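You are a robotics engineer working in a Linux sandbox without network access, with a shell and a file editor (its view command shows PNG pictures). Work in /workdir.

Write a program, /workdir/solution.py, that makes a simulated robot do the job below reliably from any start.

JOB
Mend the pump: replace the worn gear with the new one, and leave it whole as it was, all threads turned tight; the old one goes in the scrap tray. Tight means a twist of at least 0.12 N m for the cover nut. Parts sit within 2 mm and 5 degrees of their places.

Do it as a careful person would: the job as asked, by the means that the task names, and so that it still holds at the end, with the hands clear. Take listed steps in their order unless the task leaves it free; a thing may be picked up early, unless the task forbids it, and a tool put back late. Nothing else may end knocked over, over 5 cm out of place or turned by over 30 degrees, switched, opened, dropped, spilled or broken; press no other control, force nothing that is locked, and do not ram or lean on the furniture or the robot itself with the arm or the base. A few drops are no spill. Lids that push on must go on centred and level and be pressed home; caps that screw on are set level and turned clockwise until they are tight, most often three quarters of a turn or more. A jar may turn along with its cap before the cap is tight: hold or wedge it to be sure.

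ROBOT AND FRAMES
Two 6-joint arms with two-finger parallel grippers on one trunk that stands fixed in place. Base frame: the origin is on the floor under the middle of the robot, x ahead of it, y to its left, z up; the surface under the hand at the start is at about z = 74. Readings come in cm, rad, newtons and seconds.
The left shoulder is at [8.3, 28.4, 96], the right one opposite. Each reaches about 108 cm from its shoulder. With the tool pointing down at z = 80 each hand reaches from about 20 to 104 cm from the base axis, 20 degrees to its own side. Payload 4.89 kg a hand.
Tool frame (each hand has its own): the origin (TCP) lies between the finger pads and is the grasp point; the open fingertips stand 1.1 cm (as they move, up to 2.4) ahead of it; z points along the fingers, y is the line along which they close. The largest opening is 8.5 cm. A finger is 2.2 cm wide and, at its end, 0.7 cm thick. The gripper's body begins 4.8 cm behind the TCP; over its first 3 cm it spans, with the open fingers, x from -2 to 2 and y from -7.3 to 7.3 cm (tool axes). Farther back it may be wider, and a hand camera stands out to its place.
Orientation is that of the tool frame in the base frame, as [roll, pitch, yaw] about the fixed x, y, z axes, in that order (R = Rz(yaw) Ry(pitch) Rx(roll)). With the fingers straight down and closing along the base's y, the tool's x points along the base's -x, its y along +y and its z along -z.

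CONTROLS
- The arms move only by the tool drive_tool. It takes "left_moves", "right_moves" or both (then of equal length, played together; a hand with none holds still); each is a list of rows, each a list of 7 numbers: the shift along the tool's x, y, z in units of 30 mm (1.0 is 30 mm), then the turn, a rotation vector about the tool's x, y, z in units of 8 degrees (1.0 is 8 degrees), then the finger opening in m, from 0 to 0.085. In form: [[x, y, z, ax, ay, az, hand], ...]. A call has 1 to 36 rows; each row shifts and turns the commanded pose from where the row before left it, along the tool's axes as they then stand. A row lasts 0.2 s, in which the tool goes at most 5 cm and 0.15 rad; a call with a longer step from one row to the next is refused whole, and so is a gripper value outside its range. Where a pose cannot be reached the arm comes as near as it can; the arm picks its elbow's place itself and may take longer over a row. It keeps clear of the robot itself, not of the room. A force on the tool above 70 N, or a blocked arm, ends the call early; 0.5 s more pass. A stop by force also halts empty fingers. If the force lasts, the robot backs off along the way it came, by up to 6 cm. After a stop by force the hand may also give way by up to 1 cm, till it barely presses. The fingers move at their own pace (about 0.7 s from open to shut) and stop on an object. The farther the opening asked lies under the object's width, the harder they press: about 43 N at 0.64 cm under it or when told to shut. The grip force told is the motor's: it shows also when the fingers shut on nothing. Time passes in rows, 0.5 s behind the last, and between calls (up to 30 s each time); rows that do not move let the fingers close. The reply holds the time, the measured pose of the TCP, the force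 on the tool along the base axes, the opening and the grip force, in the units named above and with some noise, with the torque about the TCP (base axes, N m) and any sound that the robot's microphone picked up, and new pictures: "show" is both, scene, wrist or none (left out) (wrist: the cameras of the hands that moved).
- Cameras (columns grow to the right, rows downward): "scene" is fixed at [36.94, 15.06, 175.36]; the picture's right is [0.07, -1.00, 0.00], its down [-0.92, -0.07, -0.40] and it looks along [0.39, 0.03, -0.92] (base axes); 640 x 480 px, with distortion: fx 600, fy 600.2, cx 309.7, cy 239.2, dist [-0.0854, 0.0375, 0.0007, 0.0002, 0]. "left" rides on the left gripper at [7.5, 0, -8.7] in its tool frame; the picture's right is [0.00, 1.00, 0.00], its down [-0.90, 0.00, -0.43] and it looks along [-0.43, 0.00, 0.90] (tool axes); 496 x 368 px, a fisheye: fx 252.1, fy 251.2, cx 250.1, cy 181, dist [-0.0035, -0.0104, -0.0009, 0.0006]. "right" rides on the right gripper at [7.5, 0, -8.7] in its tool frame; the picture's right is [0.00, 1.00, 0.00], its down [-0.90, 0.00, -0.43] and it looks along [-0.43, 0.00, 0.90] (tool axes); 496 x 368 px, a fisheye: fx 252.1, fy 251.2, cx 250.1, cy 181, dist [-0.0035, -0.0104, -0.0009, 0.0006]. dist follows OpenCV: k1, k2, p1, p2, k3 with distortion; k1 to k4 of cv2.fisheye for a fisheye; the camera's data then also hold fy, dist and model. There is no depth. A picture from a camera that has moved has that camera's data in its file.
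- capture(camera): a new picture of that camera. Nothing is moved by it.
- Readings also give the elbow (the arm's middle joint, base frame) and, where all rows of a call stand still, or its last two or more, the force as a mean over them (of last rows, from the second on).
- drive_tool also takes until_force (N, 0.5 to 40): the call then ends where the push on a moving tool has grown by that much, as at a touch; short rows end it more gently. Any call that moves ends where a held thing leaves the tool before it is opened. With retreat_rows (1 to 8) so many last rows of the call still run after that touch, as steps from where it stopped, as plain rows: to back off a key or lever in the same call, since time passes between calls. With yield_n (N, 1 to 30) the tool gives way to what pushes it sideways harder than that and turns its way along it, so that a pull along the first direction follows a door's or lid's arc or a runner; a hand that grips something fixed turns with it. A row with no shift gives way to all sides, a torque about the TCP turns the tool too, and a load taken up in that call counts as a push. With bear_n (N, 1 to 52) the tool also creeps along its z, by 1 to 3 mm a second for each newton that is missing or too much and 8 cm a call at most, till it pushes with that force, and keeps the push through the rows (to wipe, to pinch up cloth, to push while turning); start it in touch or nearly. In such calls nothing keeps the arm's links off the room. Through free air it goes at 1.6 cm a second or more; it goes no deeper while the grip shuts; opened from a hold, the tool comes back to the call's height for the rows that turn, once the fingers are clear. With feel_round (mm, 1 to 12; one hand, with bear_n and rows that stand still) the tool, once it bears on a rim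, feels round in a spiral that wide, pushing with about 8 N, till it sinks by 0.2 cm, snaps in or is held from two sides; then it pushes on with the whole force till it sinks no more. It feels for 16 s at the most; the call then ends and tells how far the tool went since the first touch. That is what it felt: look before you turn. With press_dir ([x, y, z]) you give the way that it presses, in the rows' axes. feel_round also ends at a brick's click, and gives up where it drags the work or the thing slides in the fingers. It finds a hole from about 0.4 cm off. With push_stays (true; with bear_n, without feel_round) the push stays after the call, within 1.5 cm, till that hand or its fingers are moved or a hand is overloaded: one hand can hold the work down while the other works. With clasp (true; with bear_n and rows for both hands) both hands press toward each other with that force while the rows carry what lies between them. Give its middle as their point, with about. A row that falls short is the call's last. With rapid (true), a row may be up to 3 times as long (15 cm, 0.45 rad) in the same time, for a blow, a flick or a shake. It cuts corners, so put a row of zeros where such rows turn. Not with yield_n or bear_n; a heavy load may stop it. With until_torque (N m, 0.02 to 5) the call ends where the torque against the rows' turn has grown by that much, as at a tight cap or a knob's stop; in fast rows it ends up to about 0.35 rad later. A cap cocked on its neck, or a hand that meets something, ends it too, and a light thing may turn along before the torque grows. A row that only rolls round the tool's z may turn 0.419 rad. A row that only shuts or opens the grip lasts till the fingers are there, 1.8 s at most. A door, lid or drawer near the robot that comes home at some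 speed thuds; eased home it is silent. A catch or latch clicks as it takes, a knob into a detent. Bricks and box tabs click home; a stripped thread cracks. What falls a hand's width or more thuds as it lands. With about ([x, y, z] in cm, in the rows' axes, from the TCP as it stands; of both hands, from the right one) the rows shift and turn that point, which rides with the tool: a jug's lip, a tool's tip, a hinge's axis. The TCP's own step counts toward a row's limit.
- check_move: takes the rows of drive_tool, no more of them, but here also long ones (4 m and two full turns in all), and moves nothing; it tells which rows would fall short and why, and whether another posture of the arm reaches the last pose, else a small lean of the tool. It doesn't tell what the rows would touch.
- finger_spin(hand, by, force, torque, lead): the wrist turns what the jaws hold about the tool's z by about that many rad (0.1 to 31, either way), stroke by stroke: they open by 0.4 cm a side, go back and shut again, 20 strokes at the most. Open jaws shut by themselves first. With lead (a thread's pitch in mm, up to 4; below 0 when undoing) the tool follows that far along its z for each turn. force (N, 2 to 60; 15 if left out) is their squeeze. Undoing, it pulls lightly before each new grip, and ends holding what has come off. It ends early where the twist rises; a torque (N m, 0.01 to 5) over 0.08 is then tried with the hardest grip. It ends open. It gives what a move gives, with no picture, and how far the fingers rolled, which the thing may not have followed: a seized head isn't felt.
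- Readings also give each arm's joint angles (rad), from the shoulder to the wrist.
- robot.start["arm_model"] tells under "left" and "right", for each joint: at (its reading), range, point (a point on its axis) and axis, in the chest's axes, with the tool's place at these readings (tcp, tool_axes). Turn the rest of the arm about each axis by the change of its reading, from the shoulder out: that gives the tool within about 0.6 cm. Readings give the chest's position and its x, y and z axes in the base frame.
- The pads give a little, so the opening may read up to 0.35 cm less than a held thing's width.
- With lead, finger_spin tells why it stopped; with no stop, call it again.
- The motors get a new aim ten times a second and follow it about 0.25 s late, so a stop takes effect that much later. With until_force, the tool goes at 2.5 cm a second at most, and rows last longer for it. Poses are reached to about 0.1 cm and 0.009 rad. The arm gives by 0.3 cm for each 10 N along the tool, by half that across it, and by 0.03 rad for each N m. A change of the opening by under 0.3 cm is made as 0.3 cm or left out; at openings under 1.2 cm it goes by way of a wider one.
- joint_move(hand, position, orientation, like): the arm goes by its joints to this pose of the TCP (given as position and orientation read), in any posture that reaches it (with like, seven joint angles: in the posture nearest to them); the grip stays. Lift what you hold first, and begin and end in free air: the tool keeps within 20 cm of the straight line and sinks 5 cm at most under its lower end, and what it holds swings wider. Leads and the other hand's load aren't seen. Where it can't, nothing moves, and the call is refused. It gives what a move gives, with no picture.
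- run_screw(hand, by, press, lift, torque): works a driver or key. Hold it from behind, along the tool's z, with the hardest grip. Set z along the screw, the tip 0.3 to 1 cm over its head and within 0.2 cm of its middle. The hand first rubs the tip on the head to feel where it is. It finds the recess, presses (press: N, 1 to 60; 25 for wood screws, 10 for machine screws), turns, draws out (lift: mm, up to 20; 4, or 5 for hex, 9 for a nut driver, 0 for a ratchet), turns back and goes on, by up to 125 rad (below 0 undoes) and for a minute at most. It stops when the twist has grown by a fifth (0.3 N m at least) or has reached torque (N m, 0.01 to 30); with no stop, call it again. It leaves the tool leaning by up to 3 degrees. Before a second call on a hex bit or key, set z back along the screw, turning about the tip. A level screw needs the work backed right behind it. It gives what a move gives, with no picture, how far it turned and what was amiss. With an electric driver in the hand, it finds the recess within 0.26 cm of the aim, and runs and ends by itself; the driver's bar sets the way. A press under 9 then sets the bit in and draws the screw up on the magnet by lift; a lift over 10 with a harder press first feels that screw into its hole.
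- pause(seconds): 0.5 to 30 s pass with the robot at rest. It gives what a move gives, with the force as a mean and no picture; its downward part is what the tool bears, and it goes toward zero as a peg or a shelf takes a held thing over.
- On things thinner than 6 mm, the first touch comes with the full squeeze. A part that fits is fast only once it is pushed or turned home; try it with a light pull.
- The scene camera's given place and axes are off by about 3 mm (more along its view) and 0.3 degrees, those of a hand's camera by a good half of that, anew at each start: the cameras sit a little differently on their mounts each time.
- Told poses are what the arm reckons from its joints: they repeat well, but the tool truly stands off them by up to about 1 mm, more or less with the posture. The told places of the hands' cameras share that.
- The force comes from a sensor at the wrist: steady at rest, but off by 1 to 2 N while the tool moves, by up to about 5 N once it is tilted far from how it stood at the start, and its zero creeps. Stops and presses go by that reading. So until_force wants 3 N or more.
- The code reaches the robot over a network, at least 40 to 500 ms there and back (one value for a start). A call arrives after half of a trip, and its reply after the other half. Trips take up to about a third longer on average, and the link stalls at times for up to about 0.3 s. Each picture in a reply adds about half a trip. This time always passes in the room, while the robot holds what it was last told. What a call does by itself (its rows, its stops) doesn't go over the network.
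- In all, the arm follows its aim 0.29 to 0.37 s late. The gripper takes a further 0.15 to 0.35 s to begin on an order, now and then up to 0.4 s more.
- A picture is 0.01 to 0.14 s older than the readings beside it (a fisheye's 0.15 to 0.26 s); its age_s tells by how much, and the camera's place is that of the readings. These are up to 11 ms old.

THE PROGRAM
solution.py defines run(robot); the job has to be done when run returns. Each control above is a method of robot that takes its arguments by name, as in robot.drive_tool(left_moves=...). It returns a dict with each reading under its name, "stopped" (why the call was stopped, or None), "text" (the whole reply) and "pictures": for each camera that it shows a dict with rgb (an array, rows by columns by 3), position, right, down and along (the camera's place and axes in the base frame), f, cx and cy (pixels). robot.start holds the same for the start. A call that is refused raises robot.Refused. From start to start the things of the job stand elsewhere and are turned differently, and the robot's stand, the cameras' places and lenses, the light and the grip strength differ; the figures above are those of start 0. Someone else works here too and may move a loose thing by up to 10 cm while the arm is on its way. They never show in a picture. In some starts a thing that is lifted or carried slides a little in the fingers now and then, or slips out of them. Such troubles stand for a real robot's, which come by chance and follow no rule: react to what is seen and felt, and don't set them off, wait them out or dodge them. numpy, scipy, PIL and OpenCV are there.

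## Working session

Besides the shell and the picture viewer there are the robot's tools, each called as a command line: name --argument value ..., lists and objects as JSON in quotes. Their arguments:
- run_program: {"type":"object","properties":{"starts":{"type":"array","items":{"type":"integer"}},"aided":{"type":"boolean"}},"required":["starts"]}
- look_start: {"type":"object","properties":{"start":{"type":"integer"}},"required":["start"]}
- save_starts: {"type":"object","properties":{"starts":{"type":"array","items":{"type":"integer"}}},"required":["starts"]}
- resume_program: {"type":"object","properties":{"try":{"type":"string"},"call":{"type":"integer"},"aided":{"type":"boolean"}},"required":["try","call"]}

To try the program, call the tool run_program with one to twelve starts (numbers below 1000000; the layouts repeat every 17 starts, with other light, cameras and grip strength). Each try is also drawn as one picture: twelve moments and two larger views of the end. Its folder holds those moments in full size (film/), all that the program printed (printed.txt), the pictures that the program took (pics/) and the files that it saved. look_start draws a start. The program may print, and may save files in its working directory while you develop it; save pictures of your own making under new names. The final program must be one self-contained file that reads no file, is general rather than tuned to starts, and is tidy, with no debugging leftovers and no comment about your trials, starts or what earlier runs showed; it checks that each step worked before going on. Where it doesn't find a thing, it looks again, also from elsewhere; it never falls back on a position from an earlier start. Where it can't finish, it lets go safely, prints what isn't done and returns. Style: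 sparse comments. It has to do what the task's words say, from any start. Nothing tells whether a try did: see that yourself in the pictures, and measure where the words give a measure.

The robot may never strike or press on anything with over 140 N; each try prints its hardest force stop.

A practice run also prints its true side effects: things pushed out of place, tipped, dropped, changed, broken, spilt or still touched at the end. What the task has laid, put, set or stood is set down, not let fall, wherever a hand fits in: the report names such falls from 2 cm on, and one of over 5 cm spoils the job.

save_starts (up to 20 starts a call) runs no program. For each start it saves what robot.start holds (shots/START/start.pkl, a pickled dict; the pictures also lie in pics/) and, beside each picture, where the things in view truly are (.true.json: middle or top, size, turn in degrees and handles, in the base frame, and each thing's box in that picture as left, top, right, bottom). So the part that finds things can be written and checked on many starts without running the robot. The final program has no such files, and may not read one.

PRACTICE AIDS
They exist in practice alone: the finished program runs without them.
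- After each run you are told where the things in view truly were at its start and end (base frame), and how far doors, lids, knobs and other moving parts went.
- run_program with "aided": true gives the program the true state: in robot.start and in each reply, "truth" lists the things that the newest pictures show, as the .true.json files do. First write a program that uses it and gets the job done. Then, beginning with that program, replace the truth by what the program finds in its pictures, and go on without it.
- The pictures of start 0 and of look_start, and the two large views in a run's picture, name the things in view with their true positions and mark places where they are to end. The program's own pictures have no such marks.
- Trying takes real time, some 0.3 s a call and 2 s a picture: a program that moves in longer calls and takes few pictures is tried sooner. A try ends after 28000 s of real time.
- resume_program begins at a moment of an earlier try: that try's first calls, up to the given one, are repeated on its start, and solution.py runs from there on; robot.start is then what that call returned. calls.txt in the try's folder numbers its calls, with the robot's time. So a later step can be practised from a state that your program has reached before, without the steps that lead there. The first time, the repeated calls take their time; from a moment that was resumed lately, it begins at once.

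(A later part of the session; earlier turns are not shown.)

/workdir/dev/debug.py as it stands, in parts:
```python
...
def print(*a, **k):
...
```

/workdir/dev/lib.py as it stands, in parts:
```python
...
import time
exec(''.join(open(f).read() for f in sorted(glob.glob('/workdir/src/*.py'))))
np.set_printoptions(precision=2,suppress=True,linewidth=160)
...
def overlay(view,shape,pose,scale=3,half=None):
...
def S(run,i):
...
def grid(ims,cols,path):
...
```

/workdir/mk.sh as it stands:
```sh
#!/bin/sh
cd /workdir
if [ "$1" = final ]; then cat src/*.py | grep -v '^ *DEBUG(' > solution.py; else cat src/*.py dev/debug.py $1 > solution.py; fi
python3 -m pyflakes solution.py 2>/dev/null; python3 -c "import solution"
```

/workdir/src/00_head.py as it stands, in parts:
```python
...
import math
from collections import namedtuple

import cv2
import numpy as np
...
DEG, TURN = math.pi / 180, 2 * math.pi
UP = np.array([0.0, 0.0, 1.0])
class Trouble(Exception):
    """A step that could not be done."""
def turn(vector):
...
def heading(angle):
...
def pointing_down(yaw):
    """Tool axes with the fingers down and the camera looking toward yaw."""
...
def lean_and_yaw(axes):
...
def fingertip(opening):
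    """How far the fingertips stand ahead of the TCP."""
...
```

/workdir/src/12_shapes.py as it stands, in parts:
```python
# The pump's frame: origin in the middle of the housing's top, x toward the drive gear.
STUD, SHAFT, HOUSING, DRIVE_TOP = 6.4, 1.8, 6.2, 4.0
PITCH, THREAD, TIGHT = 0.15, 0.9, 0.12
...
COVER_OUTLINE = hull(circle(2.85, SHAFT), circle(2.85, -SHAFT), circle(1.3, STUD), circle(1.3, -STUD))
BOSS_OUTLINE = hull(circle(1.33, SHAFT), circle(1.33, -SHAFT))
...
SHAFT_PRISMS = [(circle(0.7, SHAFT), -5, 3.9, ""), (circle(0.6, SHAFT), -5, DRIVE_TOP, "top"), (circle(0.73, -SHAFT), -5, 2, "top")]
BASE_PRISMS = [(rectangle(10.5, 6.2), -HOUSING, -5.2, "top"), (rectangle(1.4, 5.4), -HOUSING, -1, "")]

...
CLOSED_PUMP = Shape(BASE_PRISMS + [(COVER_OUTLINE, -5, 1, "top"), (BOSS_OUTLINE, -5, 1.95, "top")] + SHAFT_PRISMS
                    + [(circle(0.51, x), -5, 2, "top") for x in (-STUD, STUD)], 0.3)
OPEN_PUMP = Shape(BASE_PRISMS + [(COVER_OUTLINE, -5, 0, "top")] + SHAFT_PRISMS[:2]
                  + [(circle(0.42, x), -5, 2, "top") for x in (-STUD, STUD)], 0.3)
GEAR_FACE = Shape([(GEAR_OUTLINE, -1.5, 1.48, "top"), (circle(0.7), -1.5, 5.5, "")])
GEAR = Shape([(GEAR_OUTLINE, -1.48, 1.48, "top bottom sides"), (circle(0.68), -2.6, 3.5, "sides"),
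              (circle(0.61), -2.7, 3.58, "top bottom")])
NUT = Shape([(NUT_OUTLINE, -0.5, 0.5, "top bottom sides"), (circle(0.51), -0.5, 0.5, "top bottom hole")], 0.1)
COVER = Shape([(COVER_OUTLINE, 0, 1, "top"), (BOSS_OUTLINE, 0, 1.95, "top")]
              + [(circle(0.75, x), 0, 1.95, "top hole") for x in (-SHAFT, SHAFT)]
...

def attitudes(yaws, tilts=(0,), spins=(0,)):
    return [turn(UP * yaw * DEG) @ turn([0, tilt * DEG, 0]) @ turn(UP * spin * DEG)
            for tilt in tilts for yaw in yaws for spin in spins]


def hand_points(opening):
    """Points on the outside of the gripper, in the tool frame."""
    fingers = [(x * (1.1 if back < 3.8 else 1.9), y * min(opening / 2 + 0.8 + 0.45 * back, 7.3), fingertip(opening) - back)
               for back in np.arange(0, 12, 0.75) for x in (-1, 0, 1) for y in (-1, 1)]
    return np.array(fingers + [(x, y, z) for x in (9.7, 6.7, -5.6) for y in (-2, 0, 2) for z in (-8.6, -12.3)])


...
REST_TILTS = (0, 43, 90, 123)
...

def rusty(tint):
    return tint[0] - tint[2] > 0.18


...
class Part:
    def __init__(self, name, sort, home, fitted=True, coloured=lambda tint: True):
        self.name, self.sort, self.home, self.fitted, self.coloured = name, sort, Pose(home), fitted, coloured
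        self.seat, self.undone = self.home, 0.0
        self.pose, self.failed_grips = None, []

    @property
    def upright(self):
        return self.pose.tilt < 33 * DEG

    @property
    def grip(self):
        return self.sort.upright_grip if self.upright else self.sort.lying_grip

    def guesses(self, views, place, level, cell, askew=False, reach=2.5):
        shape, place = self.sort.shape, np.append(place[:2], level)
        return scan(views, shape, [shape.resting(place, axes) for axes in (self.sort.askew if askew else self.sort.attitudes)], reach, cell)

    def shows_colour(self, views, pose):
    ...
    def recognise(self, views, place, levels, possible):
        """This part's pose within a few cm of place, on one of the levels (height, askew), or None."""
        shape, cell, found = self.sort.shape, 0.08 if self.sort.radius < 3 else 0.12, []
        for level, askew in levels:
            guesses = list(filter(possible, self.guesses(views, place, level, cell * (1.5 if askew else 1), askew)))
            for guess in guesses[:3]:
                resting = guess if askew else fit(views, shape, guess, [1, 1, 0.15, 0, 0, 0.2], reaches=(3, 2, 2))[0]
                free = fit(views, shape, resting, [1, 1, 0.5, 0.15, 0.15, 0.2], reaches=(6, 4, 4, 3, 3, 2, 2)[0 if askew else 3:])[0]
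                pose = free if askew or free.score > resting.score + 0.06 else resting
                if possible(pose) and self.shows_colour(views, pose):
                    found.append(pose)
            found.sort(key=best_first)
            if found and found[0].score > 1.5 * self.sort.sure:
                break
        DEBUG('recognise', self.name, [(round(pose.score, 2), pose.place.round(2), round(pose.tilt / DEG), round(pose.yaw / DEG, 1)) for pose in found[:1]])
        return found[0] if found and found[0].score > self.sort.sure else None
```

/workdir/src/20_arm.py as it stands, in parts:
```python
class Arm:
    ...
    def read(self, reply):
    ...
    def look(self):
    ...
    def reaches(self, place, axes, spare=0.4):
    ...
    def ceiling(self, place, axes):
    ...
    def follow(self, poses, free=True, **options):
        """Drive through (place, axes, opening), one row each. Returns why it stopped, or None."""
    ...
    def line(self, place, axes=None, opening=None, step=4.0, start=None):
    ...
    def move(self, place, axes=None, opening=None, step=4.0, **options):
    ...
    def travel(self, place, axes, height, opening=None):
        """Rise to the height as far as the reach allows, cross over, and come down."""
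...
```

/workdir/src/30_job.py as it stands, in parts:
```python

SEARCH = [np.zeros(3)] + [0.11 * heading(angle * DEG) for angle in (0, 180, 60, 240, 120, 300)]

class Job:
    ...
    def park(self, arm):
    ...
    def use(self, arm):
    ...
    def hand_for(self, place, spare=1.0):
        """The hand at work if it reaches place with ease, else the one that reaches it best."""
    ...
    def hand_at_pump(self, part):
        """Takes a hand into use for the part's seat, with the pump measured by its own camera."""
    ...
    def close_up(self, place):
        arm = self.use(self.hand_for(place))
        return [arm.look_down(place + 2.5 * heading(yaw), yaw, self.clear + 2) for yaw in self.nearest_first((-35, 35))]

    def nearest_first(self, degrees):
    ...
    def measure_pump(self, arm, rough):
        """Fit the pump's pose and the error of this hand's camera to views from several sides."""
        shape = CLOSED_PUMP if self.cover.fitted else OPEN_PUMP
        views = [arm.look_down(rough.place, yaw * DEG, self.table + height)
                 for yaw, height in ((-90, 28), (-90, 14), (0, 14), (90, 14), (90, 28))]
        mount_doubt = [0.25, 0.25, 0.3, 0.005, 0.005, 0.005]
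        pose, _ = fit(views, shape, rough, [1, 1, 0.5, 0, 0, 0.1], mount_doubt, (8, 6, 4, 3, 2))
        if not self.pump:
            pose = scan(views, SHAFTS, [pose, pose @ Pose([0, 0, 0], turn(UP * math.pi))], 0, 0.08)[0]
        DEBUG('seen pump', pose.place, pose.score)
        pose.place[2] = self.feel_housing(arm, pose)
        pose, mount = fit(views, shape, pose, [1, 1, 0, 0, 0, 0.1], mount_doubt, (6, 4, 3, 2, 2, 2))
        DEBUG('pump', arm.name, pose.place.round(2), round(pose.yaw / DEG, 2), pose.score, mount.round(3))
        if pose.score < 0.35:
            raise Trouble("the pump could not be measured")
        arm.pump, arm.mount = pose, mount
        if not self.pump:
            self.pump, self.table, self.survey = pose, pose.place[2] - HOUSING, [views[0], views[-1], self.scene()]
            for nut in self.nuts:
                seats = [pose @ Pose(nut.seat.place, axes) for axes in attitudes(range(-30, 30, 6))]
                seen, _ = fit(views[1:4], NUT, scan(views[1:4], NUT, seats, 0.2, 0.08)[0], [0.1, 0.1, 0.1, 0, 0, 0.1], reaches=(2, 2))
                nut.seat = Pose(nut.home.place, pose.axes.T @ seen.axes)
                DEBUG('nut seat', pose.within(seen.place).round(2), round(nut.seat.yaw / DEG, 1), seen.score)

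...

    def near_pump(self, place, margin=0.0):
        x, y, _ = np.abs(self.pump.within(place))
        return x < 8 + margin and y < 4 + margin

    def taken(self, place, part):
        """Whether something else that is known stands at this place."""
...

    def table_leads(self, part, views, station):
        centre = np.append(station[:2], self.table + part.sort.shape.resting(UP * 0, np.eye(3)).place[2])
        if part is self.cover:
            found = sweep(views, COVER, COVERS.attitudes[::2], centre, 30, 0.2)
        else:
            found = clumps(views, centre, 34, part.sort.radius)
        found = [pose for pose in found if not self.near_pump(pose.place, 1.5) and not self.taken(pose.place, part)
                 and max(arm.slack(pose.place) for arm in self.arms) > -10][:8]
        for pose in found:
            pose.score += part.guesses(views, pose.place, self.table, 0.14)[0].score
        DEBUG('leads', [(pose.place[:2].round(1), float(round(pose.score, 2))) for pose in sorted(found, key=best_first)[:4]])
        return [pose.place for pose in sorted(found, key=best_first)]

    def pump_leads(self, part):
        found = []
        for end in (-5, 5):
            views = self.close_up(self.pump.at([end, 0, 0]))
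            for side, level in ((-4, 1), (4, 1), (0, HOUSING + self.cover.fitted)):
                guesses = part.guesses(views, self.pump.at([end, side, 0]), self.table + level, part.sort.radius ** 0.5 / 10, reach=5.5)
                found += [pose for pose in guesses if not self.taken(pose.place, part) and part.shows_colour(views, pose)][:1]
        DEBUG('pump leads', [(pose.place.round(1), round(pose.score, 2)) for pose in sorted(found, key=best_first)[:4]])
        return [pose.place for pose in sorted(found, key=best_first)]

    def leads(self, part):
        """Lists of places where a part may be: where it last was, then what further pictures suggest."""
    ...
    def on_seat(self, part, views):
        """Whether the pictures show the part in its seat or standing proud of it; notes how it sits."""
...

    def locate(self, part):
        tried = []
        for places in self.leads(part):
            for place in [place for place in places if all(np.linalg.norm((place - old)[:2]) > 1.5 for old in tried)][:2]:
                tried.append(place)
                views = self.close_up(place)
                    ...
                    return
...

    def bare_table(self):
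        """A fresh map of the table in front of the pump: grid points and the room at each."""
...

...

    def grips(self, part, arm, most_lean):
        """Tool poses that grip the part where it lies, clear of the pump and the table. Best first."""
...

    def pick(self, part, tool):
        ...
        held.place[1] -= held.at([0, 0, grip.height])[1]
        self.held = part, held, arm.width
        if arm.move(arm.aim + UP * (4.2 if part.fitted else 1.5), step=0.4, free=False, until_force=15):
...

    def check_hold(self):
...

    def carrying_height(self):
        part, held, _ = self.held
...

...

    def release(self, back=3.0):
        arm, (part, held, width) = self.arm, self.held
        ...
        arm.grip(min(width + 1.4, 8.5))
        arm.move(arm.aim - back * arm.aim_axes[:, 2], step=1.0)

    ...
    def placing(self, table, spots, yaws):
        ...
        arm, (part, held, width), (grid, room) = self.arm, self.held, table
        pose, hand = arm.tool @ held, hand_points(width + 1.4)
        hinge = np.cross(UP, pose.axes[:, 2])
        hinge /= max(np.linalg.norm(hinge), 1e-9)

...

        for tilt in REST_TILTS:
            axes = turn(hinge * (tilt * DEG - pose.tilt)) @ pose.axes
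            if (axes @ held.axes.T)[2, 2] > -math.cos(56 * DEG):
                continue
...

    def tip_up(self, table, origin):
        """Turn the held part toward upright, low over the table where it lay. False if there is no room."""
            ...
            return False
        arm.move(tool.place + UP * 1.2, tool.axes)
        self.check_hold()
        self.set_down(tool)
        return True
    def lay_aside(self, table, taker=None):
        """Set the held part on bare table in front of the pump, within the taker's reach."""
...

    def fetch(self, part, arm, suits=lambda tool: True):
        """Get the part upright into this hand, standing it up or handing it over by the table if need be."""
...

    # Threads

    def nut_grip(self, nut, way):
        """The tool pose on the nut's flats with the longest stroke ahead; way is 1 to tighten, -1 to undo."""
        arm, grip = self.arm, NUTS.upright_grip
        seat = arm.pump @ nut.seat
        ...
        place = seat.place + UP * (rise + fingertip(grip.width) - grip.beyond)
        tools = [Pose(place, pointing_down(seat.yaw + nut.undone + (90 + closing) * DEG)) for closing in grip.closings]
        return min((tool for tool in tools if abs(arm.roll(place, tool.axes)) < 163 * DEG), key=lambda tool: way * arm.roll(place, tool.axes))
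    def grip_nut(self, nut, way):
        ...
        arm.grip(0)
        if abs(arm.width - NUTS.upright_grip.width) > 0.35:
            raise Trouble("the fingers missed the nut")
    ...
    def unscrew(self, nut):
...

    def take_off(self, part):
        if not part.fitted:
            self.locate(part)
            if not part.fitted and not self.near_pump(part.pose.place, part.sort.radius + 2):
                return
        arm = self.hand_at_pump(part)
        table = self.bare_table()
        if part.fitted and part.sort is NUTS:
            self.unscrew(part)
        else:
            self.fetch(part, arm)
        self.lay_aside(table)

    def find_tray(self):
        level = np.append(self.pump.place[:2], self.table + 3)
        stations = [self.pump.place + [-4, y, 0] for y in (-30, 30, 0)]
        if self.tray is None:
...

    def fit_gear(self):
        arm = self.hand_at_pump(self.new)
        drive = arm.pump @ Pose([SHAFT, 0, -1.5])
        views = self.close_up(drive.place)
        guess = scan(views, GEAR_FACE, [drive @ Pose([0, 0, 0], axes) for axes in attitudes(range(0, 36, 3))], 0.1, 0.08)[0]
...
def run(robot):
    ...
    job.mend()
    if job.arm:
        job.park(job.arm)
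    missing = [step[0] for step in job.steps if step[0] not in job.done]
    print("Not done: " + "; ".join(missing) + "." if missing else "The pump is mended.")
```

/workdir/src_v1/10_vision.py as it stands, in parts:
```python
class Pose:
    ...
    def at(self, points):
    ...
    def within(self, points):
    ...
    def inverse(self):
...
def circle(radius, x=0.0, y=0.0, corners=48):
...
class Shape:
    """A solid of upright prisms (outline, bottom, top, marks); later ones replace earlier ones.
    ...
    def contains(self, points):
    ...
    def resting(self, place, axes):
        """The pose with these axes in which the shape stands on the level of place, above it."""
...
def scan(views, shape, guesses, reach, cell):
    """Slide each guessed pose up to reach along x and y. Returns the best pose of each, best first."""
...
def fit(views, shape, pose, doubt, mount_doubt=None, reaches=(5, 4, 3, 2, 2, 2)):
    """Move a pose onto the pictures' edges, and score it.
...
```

```bash
cd /workdir; cp -r src src_v2; python3 - <<'E'
import re
def sub(path, old, new, count=1):
    s=open(path).read()
    assert s.count(old)>=1, old
    open(path,'w').write(s.replace(old,new,count))
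def between(path, a, b, new):
    s=open(path).read(); i=s.index(a); j=s.index(b,i) if b else len(s)
    open(path,'w').write(s[:i]+new+s[j:])
sub('src/00_head.py','from collections import namedtuple\n','from collections import namedtuple\nfrom itertools import product\n')
f='src/12_shapes.py'
sub(f,'STUD, SHAFT, HOUSING, DRIVE_TOP = 6.4, 1.8, 6.2, 4.0','STUD, SHAFT, PLATE, HOUSING, DRIVE_TOP = 6.4, 1.8, 1.2, 6.2, 4.0')
sub(f,'-HOUSING, -5.2, "top")','-HOUSING, PLATE - HOUSING, "top")')
sub(f,'[(COVER_OUTLINE, -5, 0, "top")] + SHAFT_PRISMS[:2]\n                  + [','[(COVER_OUTLINE, -5, 0, "top"), (circle(2.2, -SHAFT), -3, 0, "hole")]\n                  + SHAFT_PRISMS[:2] + [')
between(f,'COVER = Shape(','\n\ndef attitudes','''COVER_FACE = Shape([(BOSS_OUTLINE, 1, 1.95, "top")], 0.15)
COVER = Shape([(COVER_OUTLINE, 0, 1, "top bottom"), (BOSS_OUTLINE, 0, 1.95, "top")]
              + [(circle(0.75, x), 0, 1.95, "top bottom hole") for x in (-SHAFT, SHAFT)]
              + [(circle(0.57, x), 0, 1, "top bottom hole") for x in (-STUD, STUD)], 0.25)
''')
between(f,'def hand_points','\n\ndef rusty','''def hand_points(width, opening):
    """Points that the gripper takes up between these two openings, in the tool frame."""
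    fingers = [(x * (1.1 if back < 3.8 else 1.9), side * y, fingertip(width) - back)
               for back in np.arange(0, 12, 0.75) for x in (-1, -0.5, 0, 0.5, 1) for side in (-1, 1)
               for y in np.linspace(width / 2 + 0.2, min(opening / 2 + 0.8 + 0.45 * back, 7.3), 4)]
    return np.array(fingers + [(x, y, z) for x in (9.7, 6.7, -5.6) for y in (-2, 0, 2) for z in (-8.6, -12.3)])


class Grip:
    """A way to hold a part, with the tool poses for it in the part's frame.

    The pads close across the part's axis at the given height, where it has the given width, and
    the fingertips go beyond that point, but not under the floor. Angles are in degrees.
    """

    def __init__(self, height, beyond, width, opening, closings, most_pitch, cost=0.0, floor=-99):
        self.height, self.beyond, self.width, self.opening = height, beyond, width, opening
        self.snug, self.ample = hand_points(width, opening + 0.3), hand_points(width, opening + 2.5)
        self.tools = []
        for closing, pitch, shift in product(closings, range(-most_pitch, most_pitch + 1, 5), (0, -0.6, 0.6)):
            axes = pointing_down((closing - 90) * DEG) @ turn([0, pitch * DEG, 0])
            tip = UP * height + axes @ [shift, 0, beyond]
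            lift = max(floor - tip[2] + 1.1 * abs(axes[2, 0]), 0)
            place = tip + UP * lift - axes[:, 2] * fingertip(width)
            self.tools.append(Pose(place, axes, -cost - 1.3 * lift - 0.4 * abs(shift)))


# A sort of part: its whole shape and what shows of it in its seat, the ways it rests on a level
# and askew, the tilts by which it can be stood up, its size in a picture, the least score that
# counts as seeing it, the bare table that it is given when laid down, and its grips, plainest first.
Sort = namedtuple("Sort", "shape face attitudes askew tilts radius sure room grips")
NUTS = Sort(NUT, None, attitudes(range(0, 60, 6)) + attitudes(range(0, 180, 15), [90]),
            attitudes(range(0, 360, 30), [25, 50, 70], [0, 30]), (0, 43), 1.0, 0.33, 4.5,
            [Grip(0, 0.32, 1.7, 2.8, range(0, 360, 60), 30, floor=-0.33),
             Grip(0, 0.32, 1.8, 2.8, range(0, 360, 15), 100, 0.4)])
GEARS = Sort(GEAR, GEAR_FACE, attitudes(range(0, 36, 6), [0, 180]) + attitudes(range(0, 360, 10), [43, 90, 123], [18]),
             attitudes(range(0, 360, 20), [15, 30, 58, 74, 106, 140, 160], [0, 18]), (0, 43, 90, 123), 2.1, 0.26, 6.0,
             [Grip(2.55, 0.7, 1.4, 3.0, range(0, 360, 18), 130, floor=1.84),
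              Grip(0, 1.3, 4.2, 5.6, range(0, 360, 18), 175, 0.4), Grip(0, 0.3, 4.2, 5.6, range(0, 360, 18), 175, 0.8)])
COVERS = Sort(COVER, COVER_FACE, attitudes(range(0, 180, 3), [0, 180]),
              [turn(heading(way * DEG) * angle * DEG) @ flat for flat in attitudes(range(0, 180, 8), [0, 180])
               for angle in (15, 32) for way in range(0, 360, 45)], (0, 75), 7.7, 0.4, 9.5,
              [Grip(1.5, 0.35, 2.68, 4.2, (90, 270), 40, floor=1.14), Grip(0.5, 0.3, 5.7, 7.0, (90, 270), 175, 0.6)])
''')
between(f,'        self.pose, self.failed_grips','    def guesses','''        self.pose, self.failed_grips, self.misses = None, [], 0

    @property
    def upright(self):
        return self.pose.tilt < 33 * DEG

''')
sub(f,'''                pose = free if askew or free.score > resting.score + 0.06 else resting
''','''                tilted = free.score > resting.score + 0.06 and abs(free.tilt - resting.tilt) * self.sort.radius > 0.3
                pose = free if askew or tilted else resting
''')

f='src/30_job.py'
sub(f,'self.nearest_first((-35, 35))','self.nearest_first((-60, 60))')
sub(f,'''        shape = CLOSED_PUMP if self.cover.fitted else OPEN_PUMP
        views =''','''        views =''')
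sub(f,'fit(views, shape, rough,','fit(views, self.solid, rough,')
sub(f,'fit(views, shape, pose, [1, 1, 0, 0','fit(views, self.solid, pose, [1, 1, 0, 0')
sub(f,'''    def near_pump(self''','''    @property
    def solid(self):
        return CLOSED_PUMP if self.cover.fitted else OPEN_PUMP

    def near_pump(self''')
sub(f,'''    def table_leads(self''','''    def plausible(self, part, pose):
        """Whether the part could lie so: neither inside the pump, nor afloat over it, nor in another's place."""
        corners, local = part.sort.shape.corners, self.pump.inverse() @ pose
        inside = self.solid.contains(local.at(0.85 * corners) + UP * 0.3).mean() > 0.04
        lowered = local.at(corners) - UP * 0.7
        afloat = self.near_pump(pose.place, 2) and lowered[:, 2].min() > -HOUSING and not self.solid.contains(lowered).any()
        return not (inside or afloat or self.taken(pose.place, part))

    def table_leads(self''')
sub(f,'COVERS.attitudes[::2]','attitudes(range(0, 180, 6))')
sub(f,'((-4, 1), (4, 1), (0, HOUSING + self.cover.fitted))','((-4, PLATE), (4, PLATE), (0, HOUSING + self.cover.fitted))')
sub(f,'if not self.taken(pose.place, part) and part.shows_colour(views, pose)][:1]','if self.plausible(part, pose) and part.shows_colour(views, pose)][:1]')
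between(f,'    def locate(self','    def bare_table','''    def sightings(self, part):
        """Follows up the leads. Gives each pose in which the part seems to lie; ends if it is in its seat."""
        tried = []
        for places in self.leads(part):
            for place in [place for place in places if all(np.linalg.norm((place - old)[:2]) > 1.5 for old in tried)][:2]:
                tried.append(place)
                views = self.close_up(place)
                if part.sort.face and np.linalg.norm(self.pump.within(place)[:2] - part.home.place[:2]) < 4 and self.on_seat(part, views):
                    return
                heights = [0, PLATE, 2.2]
                if self.near_pump(place, 1):
                    heights += [HOUSING, HOUSING + 1, HOUSING + 2, HOUSING - 1.5]
                levels = [(self.table + z, askew) for askew in (False, True)[:1 + (self.near_pump(place, 7) or self.patient)] for z in heights]
                pose = part.recognise(views, place, levels, lambda pose: self.plausible(part, pose))
                if pose:
                    yield pose

    def locate(self, part):
        """Find a part. After grips that missed, a weak sighting counts only if no better one turns up."""
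        found = []
        for pose in self.sightings(part):
            found.append(pose)
            if pose.score > part.sort.sure * (1 + 0.3 * part.misses):
                break
        else:
            part.misses = 0
        self.patient = not (found or part.fitted)
        if self.patient:
            raise Trouble(f"the {part.name} is not in sight")
        if not part.fitted:
            pose = min(found, key=best_first)
            if part is self.cover and pose.axes[:, 0] @ part.pose.axes[:, 0] < 0:
                pose.axes = pose.axes @ turn(UP * math.pi)
            part.pose = pose

''')
between(f,'    def grips(self','        self.held = part, held, arm.width','''    def grips(self, part, arm, plain=False):
        """Pairs of a tool pose and a grip that take the part where it lies, clear of the pump. Best first."""
        options = []
        for grip in part.sort.grips[:1] if plain else part.sort.grips:
            for local in grip.tools:
                if part.pose.axes[2] @ local.axes[:, 2] > -math.cos(MOST_LEAN) or (plain and local.score < 0):
                    continue
                tool = part.pose @ local
                _, across, along = tool.axes.T
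                points = tool.at(grip.snug)
                if (points[:, 2].min() < self.table or self.solid.contains(self.pump.within(points)).any()
                        or not arm.reaches(tool.place, tool.axes) or not arm.reaches(tool.place - 3 * along, tool.axes, 0.2)):
                    continue
                lean, yaw = lean_and_yaw(tool.axes)
                tight = self.solid.contains(self.pump.within(tool.at(grip.ample))).any()
                least_tilt = math.pi - local.tilt - MOST_LEAN
                tilt_after = next((tilt * DEG for tilt in part.sort.tilts if tilt * DEG > least_tilt), TURN)
                tool.score = (local.score - np.linalg.norm(lean) - 0.1 * abs(yaw) - 0.3 * tight - 0.3 * abs(across[2])
                              - 0.5 * max(-along[0], 0) - 0.6 * tilt_after)
                tool.score -= sum(math.exp(-4 * (2 - (old.axes[:, 1] @ across) ** 2 - (old.axes[:, 2] @ along) ** 2))
                                  for old in part.failed_grips if np.linalg.norm(old.place - tool.place) < 1.5)
                options.append((tool, grip))
        return sorted(options, key=lambda option: -option[0].score)

    def pick(self, part, tool, grip):
        arm = self.arm
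        above = tool.place - 3 * tool.axes[:, 2]
        arm.travel(above, tool.axes, self.clear + 2.5, grip.opening)
        if not part.fitted:
            score = scan([arm.look()], part.sort.shape, [part.pose], 0.25, 0.08)[0].score
            DEBUG('before grip', round(score, 2), round(part.pose.score, 2))
            if score < 0.4 * part.pose.score:
                part.misses += 1
                raise Trouble(f"the {part.name} has moved")
        arm.move(tool.place, step=0.4, free=False, until_force=6)
        blocked = np.linalg.norm(arm.place - tool.place) > min(0.6, grip.beyond + 0.2)
        if not blocked:
            arm.grip(0)
        DEBUG('gripped', part.name, arm.width, (arm.place - tool.place).round(2), arm.force, 'lean', round(180 - tool.tilt / DEG), 'pitch', round(180 - (part.pose.inverse() @ tool).tilt / DEG))
        if abs(arm.width - grip.width) > 0.3:
            part.failed_grips.append(tool)
            part.misses += 1
            arm.grip(grip.opening)
            arm.move(above)
            raise Trouble(f"something is in the way at the {part.name}" if blocked else f"the fingers missed the {part.name}")
        part.failed_grips, part.misses = [], 0
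        held = arm.tool.inverse() @ part.pose
        held.place[1] -= held.at([0, 0, grip.height])[1]
''')
sub(f,'SEARCH = [','MOST_LEAN = 56 * DEG\nSEARCH = [')
between(f,'    def carrying_height','    def release','''    def hang(self, axes):
        """How far the held part reaches below the TCP with the tool turned so."""
        part, held, _ = self.held
        return -(Pose([0, 0, 0], axes) @ held).at(part.sort.shape.corners)[:, 2].min()

    def rise(self):
        arm = self.arm
        height = min(self.clear + self.hang(arm.axes), arm.ceiling(arm.aim, arm.aim_axes))
        arm.move(np.append(arm.aim[:2], max(arm.aim[2], height)))

    def carry(self, place, axes):
        try:
            self.arm.travel(place, axes, self.clear + max(self.hang(self.arm.axes), self.hang(axes)) + 0.3)
        finally:
            self.check_hold()

''')
sub(f,'''    def release(self, back=3.0):''','''    def release(self):''')
sub(f,'''        arm.move(arm.aim - back * arm.aim_axes[:, 2], step=1.0)''','''        arm.move(arm.aim - (3 if part.upright else 2 + part.sort.radius) * arm.aim_axes[:, 2], step=1.0)''')
sub(f,'''hand_points(width + 1.4)
        hinge = np.cross(UP, pose.axes[:, 2])''','''hand_points(width, width + 1.4)
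        hinge = np.cross(UP, pose.axes[:, 2] if pose.tilt < 165 * DEG else -arm.axes[:, 2])''')
sub(f,'for tilt in REST_TILTS:','for tilt in part.sort.tilts:')
sub(f,'> -math.cos(56 * DEG):','> -math.cos(MOST_LEAN + 3 * DEG):')
sub(f,'''        arm.move(tool.place + UP * 1.2, tool.axes)
        self.check_hold()
''','''        above = tool.place + UP * 1.2
        poses = arm.line(np.append(arm.aim[:2], max(arm.aim[2], above[2])))
        arm.follow(poses + arm.line(above, tool.axes, start=poses[-1]))
        self.check_hold()
''')
between(f,'    def fetch(self','    # Threads','''    def stand_up(self, part, taker):
        """Take the part with either hand, and set it down more upright and within the taker's reach."""
        choices = [(*options[0], helper) for helper in self.arms for options in [self.grips(part, helper)] if options]
        if not choices:
            part.misses += 1
            raise Trouble(f"no hand can get at the {part.name}")
        tool, grip, helper = max(choices, key=lambda choice: choice[0].score + 0.2 * (choice[2] is self.arm))
        self.use(helper)
        table, origin = self.bare_table(), part.pose
        self.pick(part, tool, grip)
        if not self.tip_up(table, origin):
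            self.lay_aside(table, taker)

    def fetch(self, part, arm, suits=lambda tool: True):
        """Get the part upright into this hand, standing it up or handing it over by the table if need be."""
        for _ in range(7):
            if not part.fitted:
                self.locate(part)
            if part.fitted:
                part.pose = (arm.pump or self.pump) @ part.seat
            if part.pose.tilt < 10 * DEG and len(part.failed_grips) < 3:
                for tool, grip in self.grips(part, arm, plain=True):
                    if suits(tool):
                        self.use(arm)
                        return self.pick(part, tool, grip)
            self.stand_up(part, arm)
        raise Trouble(f"the {part.name} does not stay upright")

''')
sub(f,'arm, grip = self.arm, NUTS.upright_grip','arm, grip = self.arm, NUTS.grips[0]')
sub(f,'(90 + closing) * DEG)) for closing in grip.closings]','closing * DEG)) for closing in range(30, 360, 60)]')
sub(f,'NUTS.upright_grip.width','NUTS.grips[0].width')
between(f,'    def take_off','    def find_tray','''    def take_off(self, part):
        """Get a part off the pump, whether it is in its seat or has fallen there, and lay it on the table."""
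        if not part.fitted:
            self.locate(part)
        if part.fitted:
            arm = self.hand_at_pump(part)
            table = self.bare_table()
            if part.sort is NUTS:
                self.unscrew(part)
            else:
                self.fetch(part, arm)
            self.lay_aside(table)
        elif self.near_pump(part.pose.place, part.sort.radius + 2):
            self.stand_up(part, self.hand_for(self.pump.place))

''')
sub(f,'''    def fit_gear(self):
''','''    def fit_gear(self):
        if self.new.fitted or self.near_pump(self.new.pose.place, 2):
            self.take_off(self.new)
''')
sub(f,'''    if job.arm:
        job.park(job.arm)
''','''    try:
        if job.arm:
            job.park(job.arm)
    except (Trouble, robot.Refused) as trouble:
        print(f"Could not draw back: {trouble}.")
''')
E
./mk.sh; time python3 -c "import solution"
cat > dev/t_a.py <<'E'
exec(open('/workdir/dev/lib.py').read())
def mkjob(pump,cover):
    j=Job.__new__(Job); j.table=pump.place[2]-6.2; j.pump=pump; j.held=None; j.patient=False
    j.nuts=[Part("cover nut", NUTS, [x, 0, 1.5], False,coloured=brassy) for x in (STUD, -STUD)]
    j.cover=Part("cover", COVERS, [0,0,0],cover); j.worn=Part("worn gear", GEARS, [-SHAFT, 0, -1.5],False,coloured=rusty)
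    j.new=Part("new gear", GEARS, [-SHAFT, 0, -1.5], False, lambda tint: not rusty(tint)); j.parts=j.nuts+[j.cover,j.worn,j.new]
    class A: pump=None
    j.arm=A(); return j
if __name__=='__main__':
    import re
    DEBUG=lambda *a: print(*a)
    run='019_start8'; pump=Pose([63.45,24.95,80.2],turn(UP*90.14*DEG))
    names=sorted(glob.glob(f'/workdir/runs/{run}/snap_*'))
    T=[int(re.search(r'_t(\d+)',n).group(1)) for n in names]
    def pair(t):
        i=max(k for k,x in enumerate(T) if x<=t+0.6); return [S(run,i-1),S(run,i)]
    def rec(j,part,t,place):
        views=pair(t); place=np.array(place,float); t0=time.time()
        if part.sort.face: j.on_seat(part,views)
        hs=[0,PLATE,2.2]+([6.2,7.2,8.2,4.7] if j.near_pump(place,1) else [])
        levels=[(j.table+z,a) for a in (False,True)[:1+j.near_pump(place,7)] for z in hs]
        part.recognise(views,place,levels,lambda p:j.plausible(part,p))
        print('    t',t,round(time.time()-t0,1),[(x['centre'],x['tilt']) for x in views[1].truth if part.name==x['name']])
    j=mkjob(pump,True)
    for t in (123.2,147.1,332.3,355.1): rec(j,j.nuts[0],t,[61,31.7,75] if t<300 else [60.5,18.5,75])
    j=mkjob(pump,False)
    rec(j,j.cover,426.8,[63.4,25,80]); rec(j,j.worn,475.3,[63.4,22.3,80]); rec(j,j.new,588.1,[62.5,22.3,80]); rec(j,j.new,630.5,[63.3,23,80]); rec(j,j.new,661.1,[61.3,21.4,80])
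    rec(j,j.cover,803.8,[42,44,74]); rec(j,j.cover,841.9,[63.2,24.7,80]);  rec(j,j.cover,867,[63.2,24.7,80]); rec(j,j.cover,823.7,[59.6,28.4,80])
E
python3 dev/t_a.py 2>&1 | sed 's/array//g'
```

```text
recognise cover nut [(0.65, ([61.03, 31.78, 75.72]), 0, 9.3)]
    t 123.2 0.2 [([61.0, 31.7, 75.7], 0), ([63.5, 18.6, 81.7], 0)]
recognise cover nut [(0.53, ([61.07, 31.62, 75.74]), 0, 10.0)]
    t 147.1 0.2 [([61.0, 31.7, 75.7], 0), ([63.5, 18.6, 81.7], 0)]
recognise cover nut [(0.52, ([60.35, 18.81, 75.76]), 0, 54.8)]
    t 332.3 0.2 [([48.5, 32.0, 74.5], 0), ([60.3, 18.9, 75.7], 0)]
recognise cover nut [(0.54, ([60.96, 17.91, 75.73]), 0, 54.1)]
    t 355.1 0.2 [([48.5, 32.0, 74.5], 0), ([61.0, 18.0, 75.7], 0)]
on seat cover 0.73 [ 0.03 -0.03  0.04] 0.1
recognise cover [(0.35, ([63.24, 24.99, 82.25]), 0, 89.9)]
    t 426.8 17.1 []
on seat worn gear 0.06 [0.08 0.18 1.78] 28.0
recognise worn gear [(0.2, ([62.17, 24.74, 83.45]), 105, -31.4)]
    t 475.3 6.4 [([64.1, 23.5, 81.7], 54)]
on seat new gear 0.27 [ 0.13  0.27 -0.  ] 24.2
recognise new gear [(0.19, ([62.65, 21.83, 83.75]), 65, -16.9)]
    t 588.1 8.3 [([63.2, 23.3, 81.2], 36)]
on seat new gear 0.22 [ 0.08  0.28 -0.05] 24.8
recognise new gear [(0.16, ([61.84, 25.42, 84.31]), 90, -91.6)]
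    t 630.5 6.1 [([63.2, 23.3, 81.2], 36)]
on seat new gear 0.11 [-0.12 -0.21  3.89] 20.0
recognise new gear [(0.27, ([58.84, 23.88, 81.06]), 102, -53.6)]
    t 661.1 12.3 [([53.4, 55.8, 76.1], 90)]
on seat cover 0.0 [0.24 0.08 3.  ] 0.0
recognise cover [(0.87, ([41.5 , 44.14, 73.96]), 0, 82.5)]
    t 803.8 1.1 []
on seat cover 0.27 [0.22 0.19 2.48] -0.6
recognise cover [(0.33, ([63.42, 23.75, 82.14]), 180, -84.3)]
    t 841.9 15.2 []
on seat cover 0.31 [0.24 0.21 2.79] -1.8
recognise cover [(0.32, ([63.55, 23.05, 82.14]), 180, -78.2)]
    t 867 14.2 []
on seat cover 0.25 [-0.07 -0.26  0.32] -0.6
recognise cover [(0.25, ([58.01, 26.63, 80.41]), 35, 88.8)]
    t 823.7 14.5 []
real	0m0.969s
user	0m1.063s
sys	0m0.060s
```

```bash
cd /workdir; cat > dev/t_b.py <<'E'
exec(open('/workdir/dev/t_a.py').read().split("if __name__")[0])
import re
run='019_start8'; pump=Pose([63.45,24.95,80.2],turn(UP*90.14*DEG))
names=sorted(glob.glob(f'/workdir/runs/{run}/snap_*'))
T=[int(re.search(r'_t(\d+)',n).group(1)) for n in names]
def pair(t):
    i=max(k for k,x in enumerate(T) if x<=t+0.6); return [S(run,i-1),S(run,i)]
j=mkjob(pump,False)
ims=[]
for part,t in ((j.worn,475.3),(j.new,588.1)):
    views=pair(t)
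    pose=part.recognise(views,np.array([63.3,23,80]),[(74+4.7,True),(74+6.2,True)],lambda p:True)
    corners, local = GEAR.corners, pump.inverse() @ pose
    print(pose.place,local.place,pose.tilt/DEG,pose.score,j.solid.contains(local.at(0.85 * corners) + UP * 0.3).mean(), j.solid.contains(local.at(corners) - UP * 0.7).mean(),j.taken(pose.place,part))
    print(local.at(0.85*corners)[j.solid.contains(local.at(0.85 * corners) + UP * 0.3)][::4])
    ims+=[overlay(v,GEAR,pose,4,60) for v in views]
grid(ims,4,'/workdir/v/a.png')
E
python3 dev/t_b.py
```

```text
[63.72 23.3  81.43] [-1.65 -0.26  1.23] 53.74477200949653 0.3207026720046997 0.0 0.014204545454545454 False
[]
[61.94 25.01 80.78] [0.06 1.51 0.58] 96.88240825608653 0.26870986819267273 0.13068181818181818 0.25 False
[[ 0.08  2.62 -0.68]
 [-0.44  2.55 -1.31]
 [-0.58  2.65 -0.47]
 [-1.37  2.64 -0.67]
 [ 1.38  0.34  1.57]
 [ 1.86  0.26  0.94]
 [ 1.32  0.18  0.26]
 [ 1.55  0.12 -0.29]
 [ 1.07  2.63 -0.49]
 [ 0.82  2.61 -0.7 ]
 [ 0.83  2.55 -1.22]
 [ 0.33  2.59 -0.89]]
```

View /workdir/v/a.png

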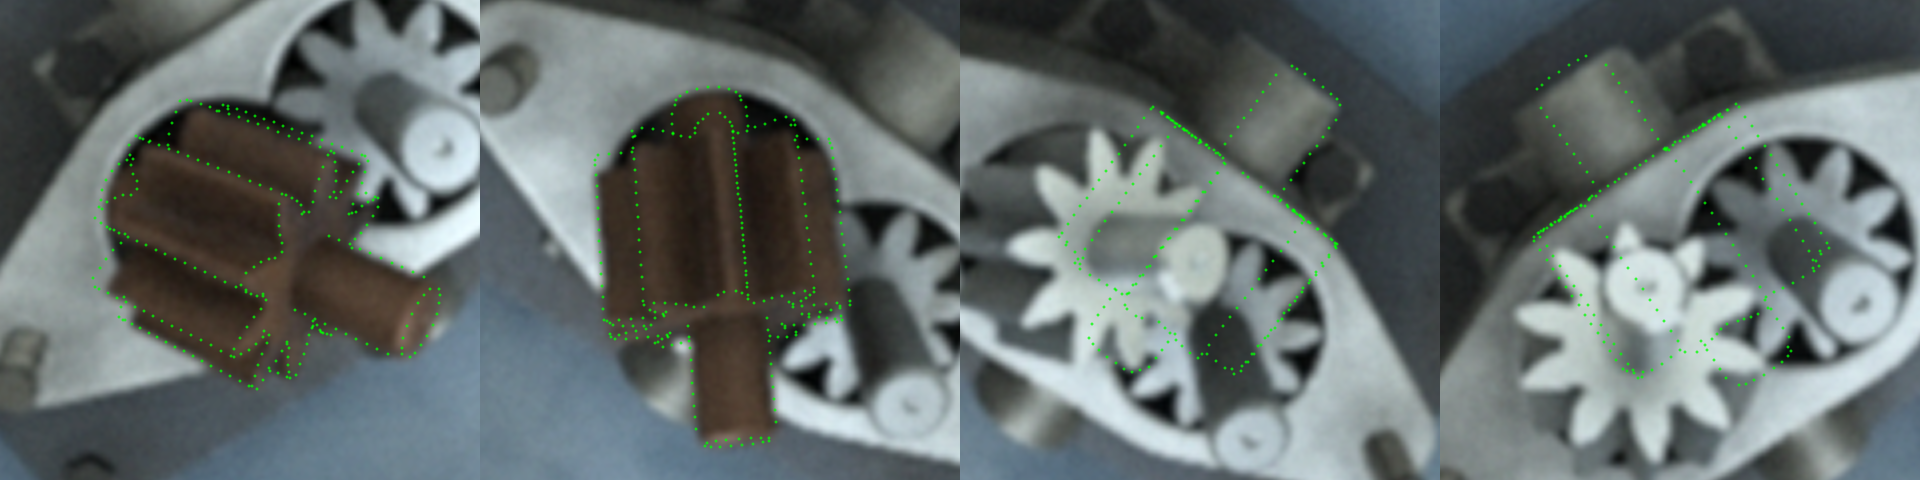

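```bash
cd /workdir; cat > dev/ed.py <<'E'
def sub(path, old, new, count=1):
    s=open(path).read()
    assert s.count(old)>=1, old
    open(path,'w').write(s.replace(old,new,count))
def between(path, a, b, new):
    s=open(path).read(); i=s.index(a); j=s.index(b,i) if b else len(s)
    open(path,'w').write(s[:i]+new+s[j:])
H,VI,SH,AR,JO=['/workdir/src/'+n for n in ('00_head.py','10_vision.py','12_shapes.py','20_arm.py','30_job.py')]
E
python3 - <<'E'
exec(open('/workdir/dev/ed.py').read())
sub(SH,'guesses = list(filter(possible, self.guesses(views, place, level, cell * (1.5 if askew else 1), askew)))\n            for guess in guesses[:3]:',
 'guesses = self.guesses(views, place, level, cell * (1.5 if askew else 1), askew)\n            for guess in [guess for guess in guesses if possible(guess, askew)][:3]:')
sub(JO,'def plausible(self, part, pose):','def plausible(self, part, pose, rough=False):')
sub(JO,'''UP * 0.3).mean() > 0.04
        lowered = local.at(corners) - UP * 0.7''','''UP * 0.3).mean() > (0.2 if rough else 0.04)
        lowered = local.at(corners) - UP * (1.7 if rough else 0.7)''')
between(JO,'                heights = [0, PLATE, 2.2]','                if pose:\n                    yield','''                pose = part.recognise(views, place, self.levels(place), partial(self.plausible, part))
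''')
sub(JO,'    def sightings(self','''    def levels(self, place):
        """The heights on which something may rest near place, and whether it then lies askew."""
        flat, askew = [0, PLATE, 2.2], [0, 0.7, 1.4, 2.2] * int(self.patient or self.near_pump(place, 7))
        if self.near_pump(place, 1):
            flat += [HOUSING, HOUSING + 1, HOUSING + 2]
            askew += list(HOUSING + np.arange(-2.25, 2.3, 0.75))
        return [(self.table + z, False) for z in flat] + [(self.table + z, True) for z in askew]

    def sightings(self''')
sub(H,'from itertools','from functools import partial\nfrom itertools')
s=open('/workdir/dev/t_a.py').read()
i=s.index('        hs=[0'); j=s.index("        print('    t'")
open('/workdir/dev/t_a.py','w').write(s[:i]+'        part.recognise(views,place,j.levels(place),partial(j.plausible,part))\n'+s[j:])
E
./mk.sh; python3 dev/t_a.py 2>&1 | sed 's/array//g' | tail -27
```

```text
on seat cover 0.73 [ 0.03 -0.03  0.04] 0.1
recognise cover [(0.35, ([63.24, 24.99, 82.25]), 0, 89.9)]
    t 426.8 19.1 []
on seat worn gear 0.06 [0.08 0.18 1.78] 28.0
recognise worn gear [(0.19, ([62.08, 24.71, 83.32]), 90, -70.2)]
    t 475.3 8.5 [([64.1, 23.5, 81.7], 54)]
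on seat new gear 0.27 [ 0.13  0.27 -0.  ] 24.2
recognise new gear [(0.17, ([62.71, 22.18, 82.83]), 57, 100.7)]
    t 588.1 9.0 [([63.2, 23.3, 81.2], 36)]
on seat new gear 0.22 [ 0.08  0.28 -0.05] 24.8
recognise new gear [(0.16, ([61.84, 25.42, 84.31]), 90, -91.6)]
    t 630.5 7.6 [([63.2, 23.3, 81.2], 36)]
on seat new gear 0.11 [-0.12 -0.21  3.89] 20.0
recognise new gear [(0.27, ([58.84, 23.88, 81.06]), 102, -53.6)]
    t 661.1 7.8 [([53.4, 55.8, 76.1], 90)]
on seat cover 0.0 [0.24 0.08 3.  ] 0.0
recognise cover [(0.87, ([41.5 , 44.14, 73.96]), 0, 82.5)]
    t 803.8 0.7 []
on seat cover 0.27 [0.22 0.19 2.48] -0.6
recognise cover [(0.33, ([63.42, 23.75, 82.14]), 180, -84.3)]
    t 841.9 18.1 []
on seat cover 0.31 [0.24 0.21 2.79] -1.8
recognise cover [(0.32, ([63.55, 23.05, 82.14]), 180, -78.2)]
    t 867 20.0 []
on seat cover 0.25 [-0.07 -0.26  0.32] -0.6
recognise cover [(0.25, ([58.01, 26.63, 80.41]), 35, 88.8)]
    t 823.7 28.3 []
```

```bash
cd /workdir; sed -i 's/rec(j,j.cover,426.8,\[63.4,25,80\]); //' dev/t_a.py; python3 dev/t_a.py 2>&1 | sed 's/array//g' | sed -n 9,20p
```

```text
on seat worn gear 0.06 [0.08 0.18 1.78] 28.0
recognise worn gear [(0.33, ([63.88, 23.25, 81.08]), 54, 34.7)]
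    t 475.3 11.0 [([64.1, 23.5, 81.7], 54)]
on seat new gear 0.27 [ 0.13  0.27 -0.  ] 24.2
recognise new gear [(0.44, ([63.33, 23.17, 80.87]), 33, 152.2)]
    t 588.1 6.0 [([63.2, 23.3, 81.2], 36)]
on seat new gear 0.22 [ 0.08  0.28 -0.05] 24.8
recognise new gear [(0.26, ([63.07, 23.08, 80.7 ]), 31, 157.9)]
    t 630.5 12.2 [([63.2, 23.3, 81.2], 36)]
on seat new gear 0.11 [-0.12 -0.21  3.89] 20.0
recognise new gear [(0.26, ([58.84, 23.88, 81.06]), 78, 61.3)]
    t 661.1 10.3 [([53.4, 55.8, 76.1], 90)]
```

```bash
cd /workdir; (cat dev/stress.py; echo "SEED, DROPS = 1, {'cover nut': 1, 'cover': 1, 'worn gear': 1, 'new gear': 2}") > dev/x.py; ./mk.sh dev/x.py
```

```text
(no output)
```

run_program --starts '[8,13]' --aided true

```text
start 8: the program ran to its end; ended at 1135 s after 617 calls; force stops 0; side effects: none; picture: runs/020_start8/film.png
truly, at the start (base frame, cm): long drive gear middle [63.5, 26.8, 80.1], turned -90.0 degrees; new gear middle [49.9, 10.6, 77.1], turned 54.0 degrees; pump cover middle [63.5, 25.0, 81.2], turned -90.0 degrees; cover nut middle [63.5, 31.4, 81.7], turned -90.0 degrees; cover nut middle [63.5, 18.6, 81.7], turned -90.0 degrees; worn gear middle [63.5, 23.2, 79.1], turned -72.0 degrees; scrap tray top [63.5, -8.5, 74.4], turned -90.0 degrees; steel parts tray middle [64.0, 51.5, 74.7], turned -90.0 degrees; scrap tray middle [63.5, -8.5, 75.5], turned -90.0 degrees; wooden gear block middle [63.5, 6.0, 75.1], turned -90.0 degrees
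truly, at the end (base frame, cm): long drive gear middle [63.5, 26.8, 80.1], turned -91.0 degrees; new gear middle [63.5, 23.2, 79.1], turned 108.0 degrees; pump cover middle [44.7, 23.3, 75.0], turned 172.0 degrees; cover nut middle [48.5, 32.0, 74.5], turned 126.0 degrees; cover nut middle [46.3, 20.5, 74.5], turned 54.0 degrees; worn gear middle [63.4, -8.8, 77.5], turned -54.0 degrees; scrap tray top [63.5, -8.5, 74.4], turned -90.0 degrees; steel parts tray middle [64.0, 51.5, 74.7], turned -90.0 degrees
Could not take off the first nut yet: the cover nut slipped out of the fingers.
Could not take off the second nut yet: the cover nut slipped out of the fingers.
Could not take off the cover yet: the cover slipped out of the fingers.
Could not put the worn gear in the scrap tray yet: the worn gear slipped out of the fingers.
Could not fit the new gear yet: the new gear slipped out of the fingers.
Could not fit the new gear yet: the new gear slipped out of the fingers.
Could not fit the cover yet: the cover has moved.
Could not fit the cover yet: the cover slipped out of the fingers.
Could not fit the cover yet: the right hand did not get to its place (out of reach).
Could not fit the cover yet: the right hand did not get to its place (out of reach).
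Could not fit the cover yet: the right hand did not get to its place (out of reach).
Could not fit the cover yet: the right hand did not get to its place (out of reach).
Could not fit the cover yet: the right hand did not get to its place (out of reach).
Could not fit the cover yet: the right hand did not get to its place (out of reach).
Could not fit the cover yet: the right hand did not get to its place (out of reach).
Could not fit the cover yet: the right hand did not get to its place (out of reach).
Could not fit the cover yet: the right hand did not get to its place (out of reach).
Could not fit the cover yet: the right hand did not get to its place (out of reach).
Not done: fit the cover; tighten the first nut; tighten the second nut; see the worn gear stay in the scrap tray.

start 13: the program ran to its end; ended at 2502 s after 1160 calls; force stops 0; side effects: pump idler worn was dropped, not set down; picture: runs/020_start13/film.png
truly, at the start (base frame, cm): long drive gear middle [73.5, 6.8, 80.1], turned -90.0 degrees; new gear middle [63.4, 3.0, 77.1], turned 149.0 degrees; pump cover middle [73.5, 5.0, 81.2], turned -90.0 degrees; cover nut middle [73.5, 11.4, 81.7], turned -90.0 degrees; cover nut middle [73.5, -1.4, 81.7], turned -90.0 degrees; worn gear middle [73.5, 3.2, 79.1], turned -72.0 degrees; scrap tray top [73.5, -28.5, 74.4], turned -90.0 degrees; scrap tray middle [73.5, -28.5, 75.5], turned -90.0 degrees; steel parts tray middle [74.0, 31.5, 74.7], turned -90.0 degrees; wooden gear block middle [73.5, -14.0, 75.1], turned -90.0 degrees
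truly, at the end (base frame, cm): long drive gear middle [73.5, 6.8, 80.1], turned -90.0 degrees; new gear middle [63.3, 3.0, 77.1], turned 149.0 degrees; pump cover middle [49.5, 4.5, 75.0], turned -91.0 degrees; cover nut middle [58.5, 12.1, 74.5], turned 112.0 degrees; cover nut middle [58.3, -7.6, 74.5], turned 174.0 degrees; worn gear middle [73.3, -19.4, 77.1], turned -71.0 degrees; scrap tray top [73.5, -28.6, 74.4], turned -90.0 degrees
Could not take off the first nut yet: the cover nut slipped out of the fingers.
Could not take off the second nut yet: the cover nut slipped out of the fingers.
Could not take off the cover yet: the cover slipped out of the fingers.
Could not put the worn gear in the scrap tray yet: the worn gear slipped out of the fingers.
Could not put the worn gear in the scrap tray yet: the worn gear is not in sight.
Could not put the worn gear in the scrap tray yet: the worn gear is not in sight.
Could not put the worn gear in the scrap tray yet: the worn gear is not in sight.
Could not put the worn gear in the scrap tray yet: the worn gear is not in sight.
Could not put the worn gear in the scrap tray yet: the worn gear is not in sight.
Could not put the worn gear in the scrap tray yet: the worn gear is not in sight.
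Could not put the worn gear in the scrap tray yet: the worn gear is not in sight.
Could not put the worn gear in the scrap tray yet: the worn gear is not in sight.
Could not put the worn gear in the scrap tray yet: the worn gear is not in sight.
Could not put the worn gear in the scrap tray yet: the worn gear is not in sight.
Could not put the worn gear in the scrap tray yet: the fingers missed the worn gear.
Not done: put the worn gear in the scrap tray; fit the new gear; fit the cover; tighten the first nut; tighten the second nut; see the worn gear stay in the scrap tray.
```

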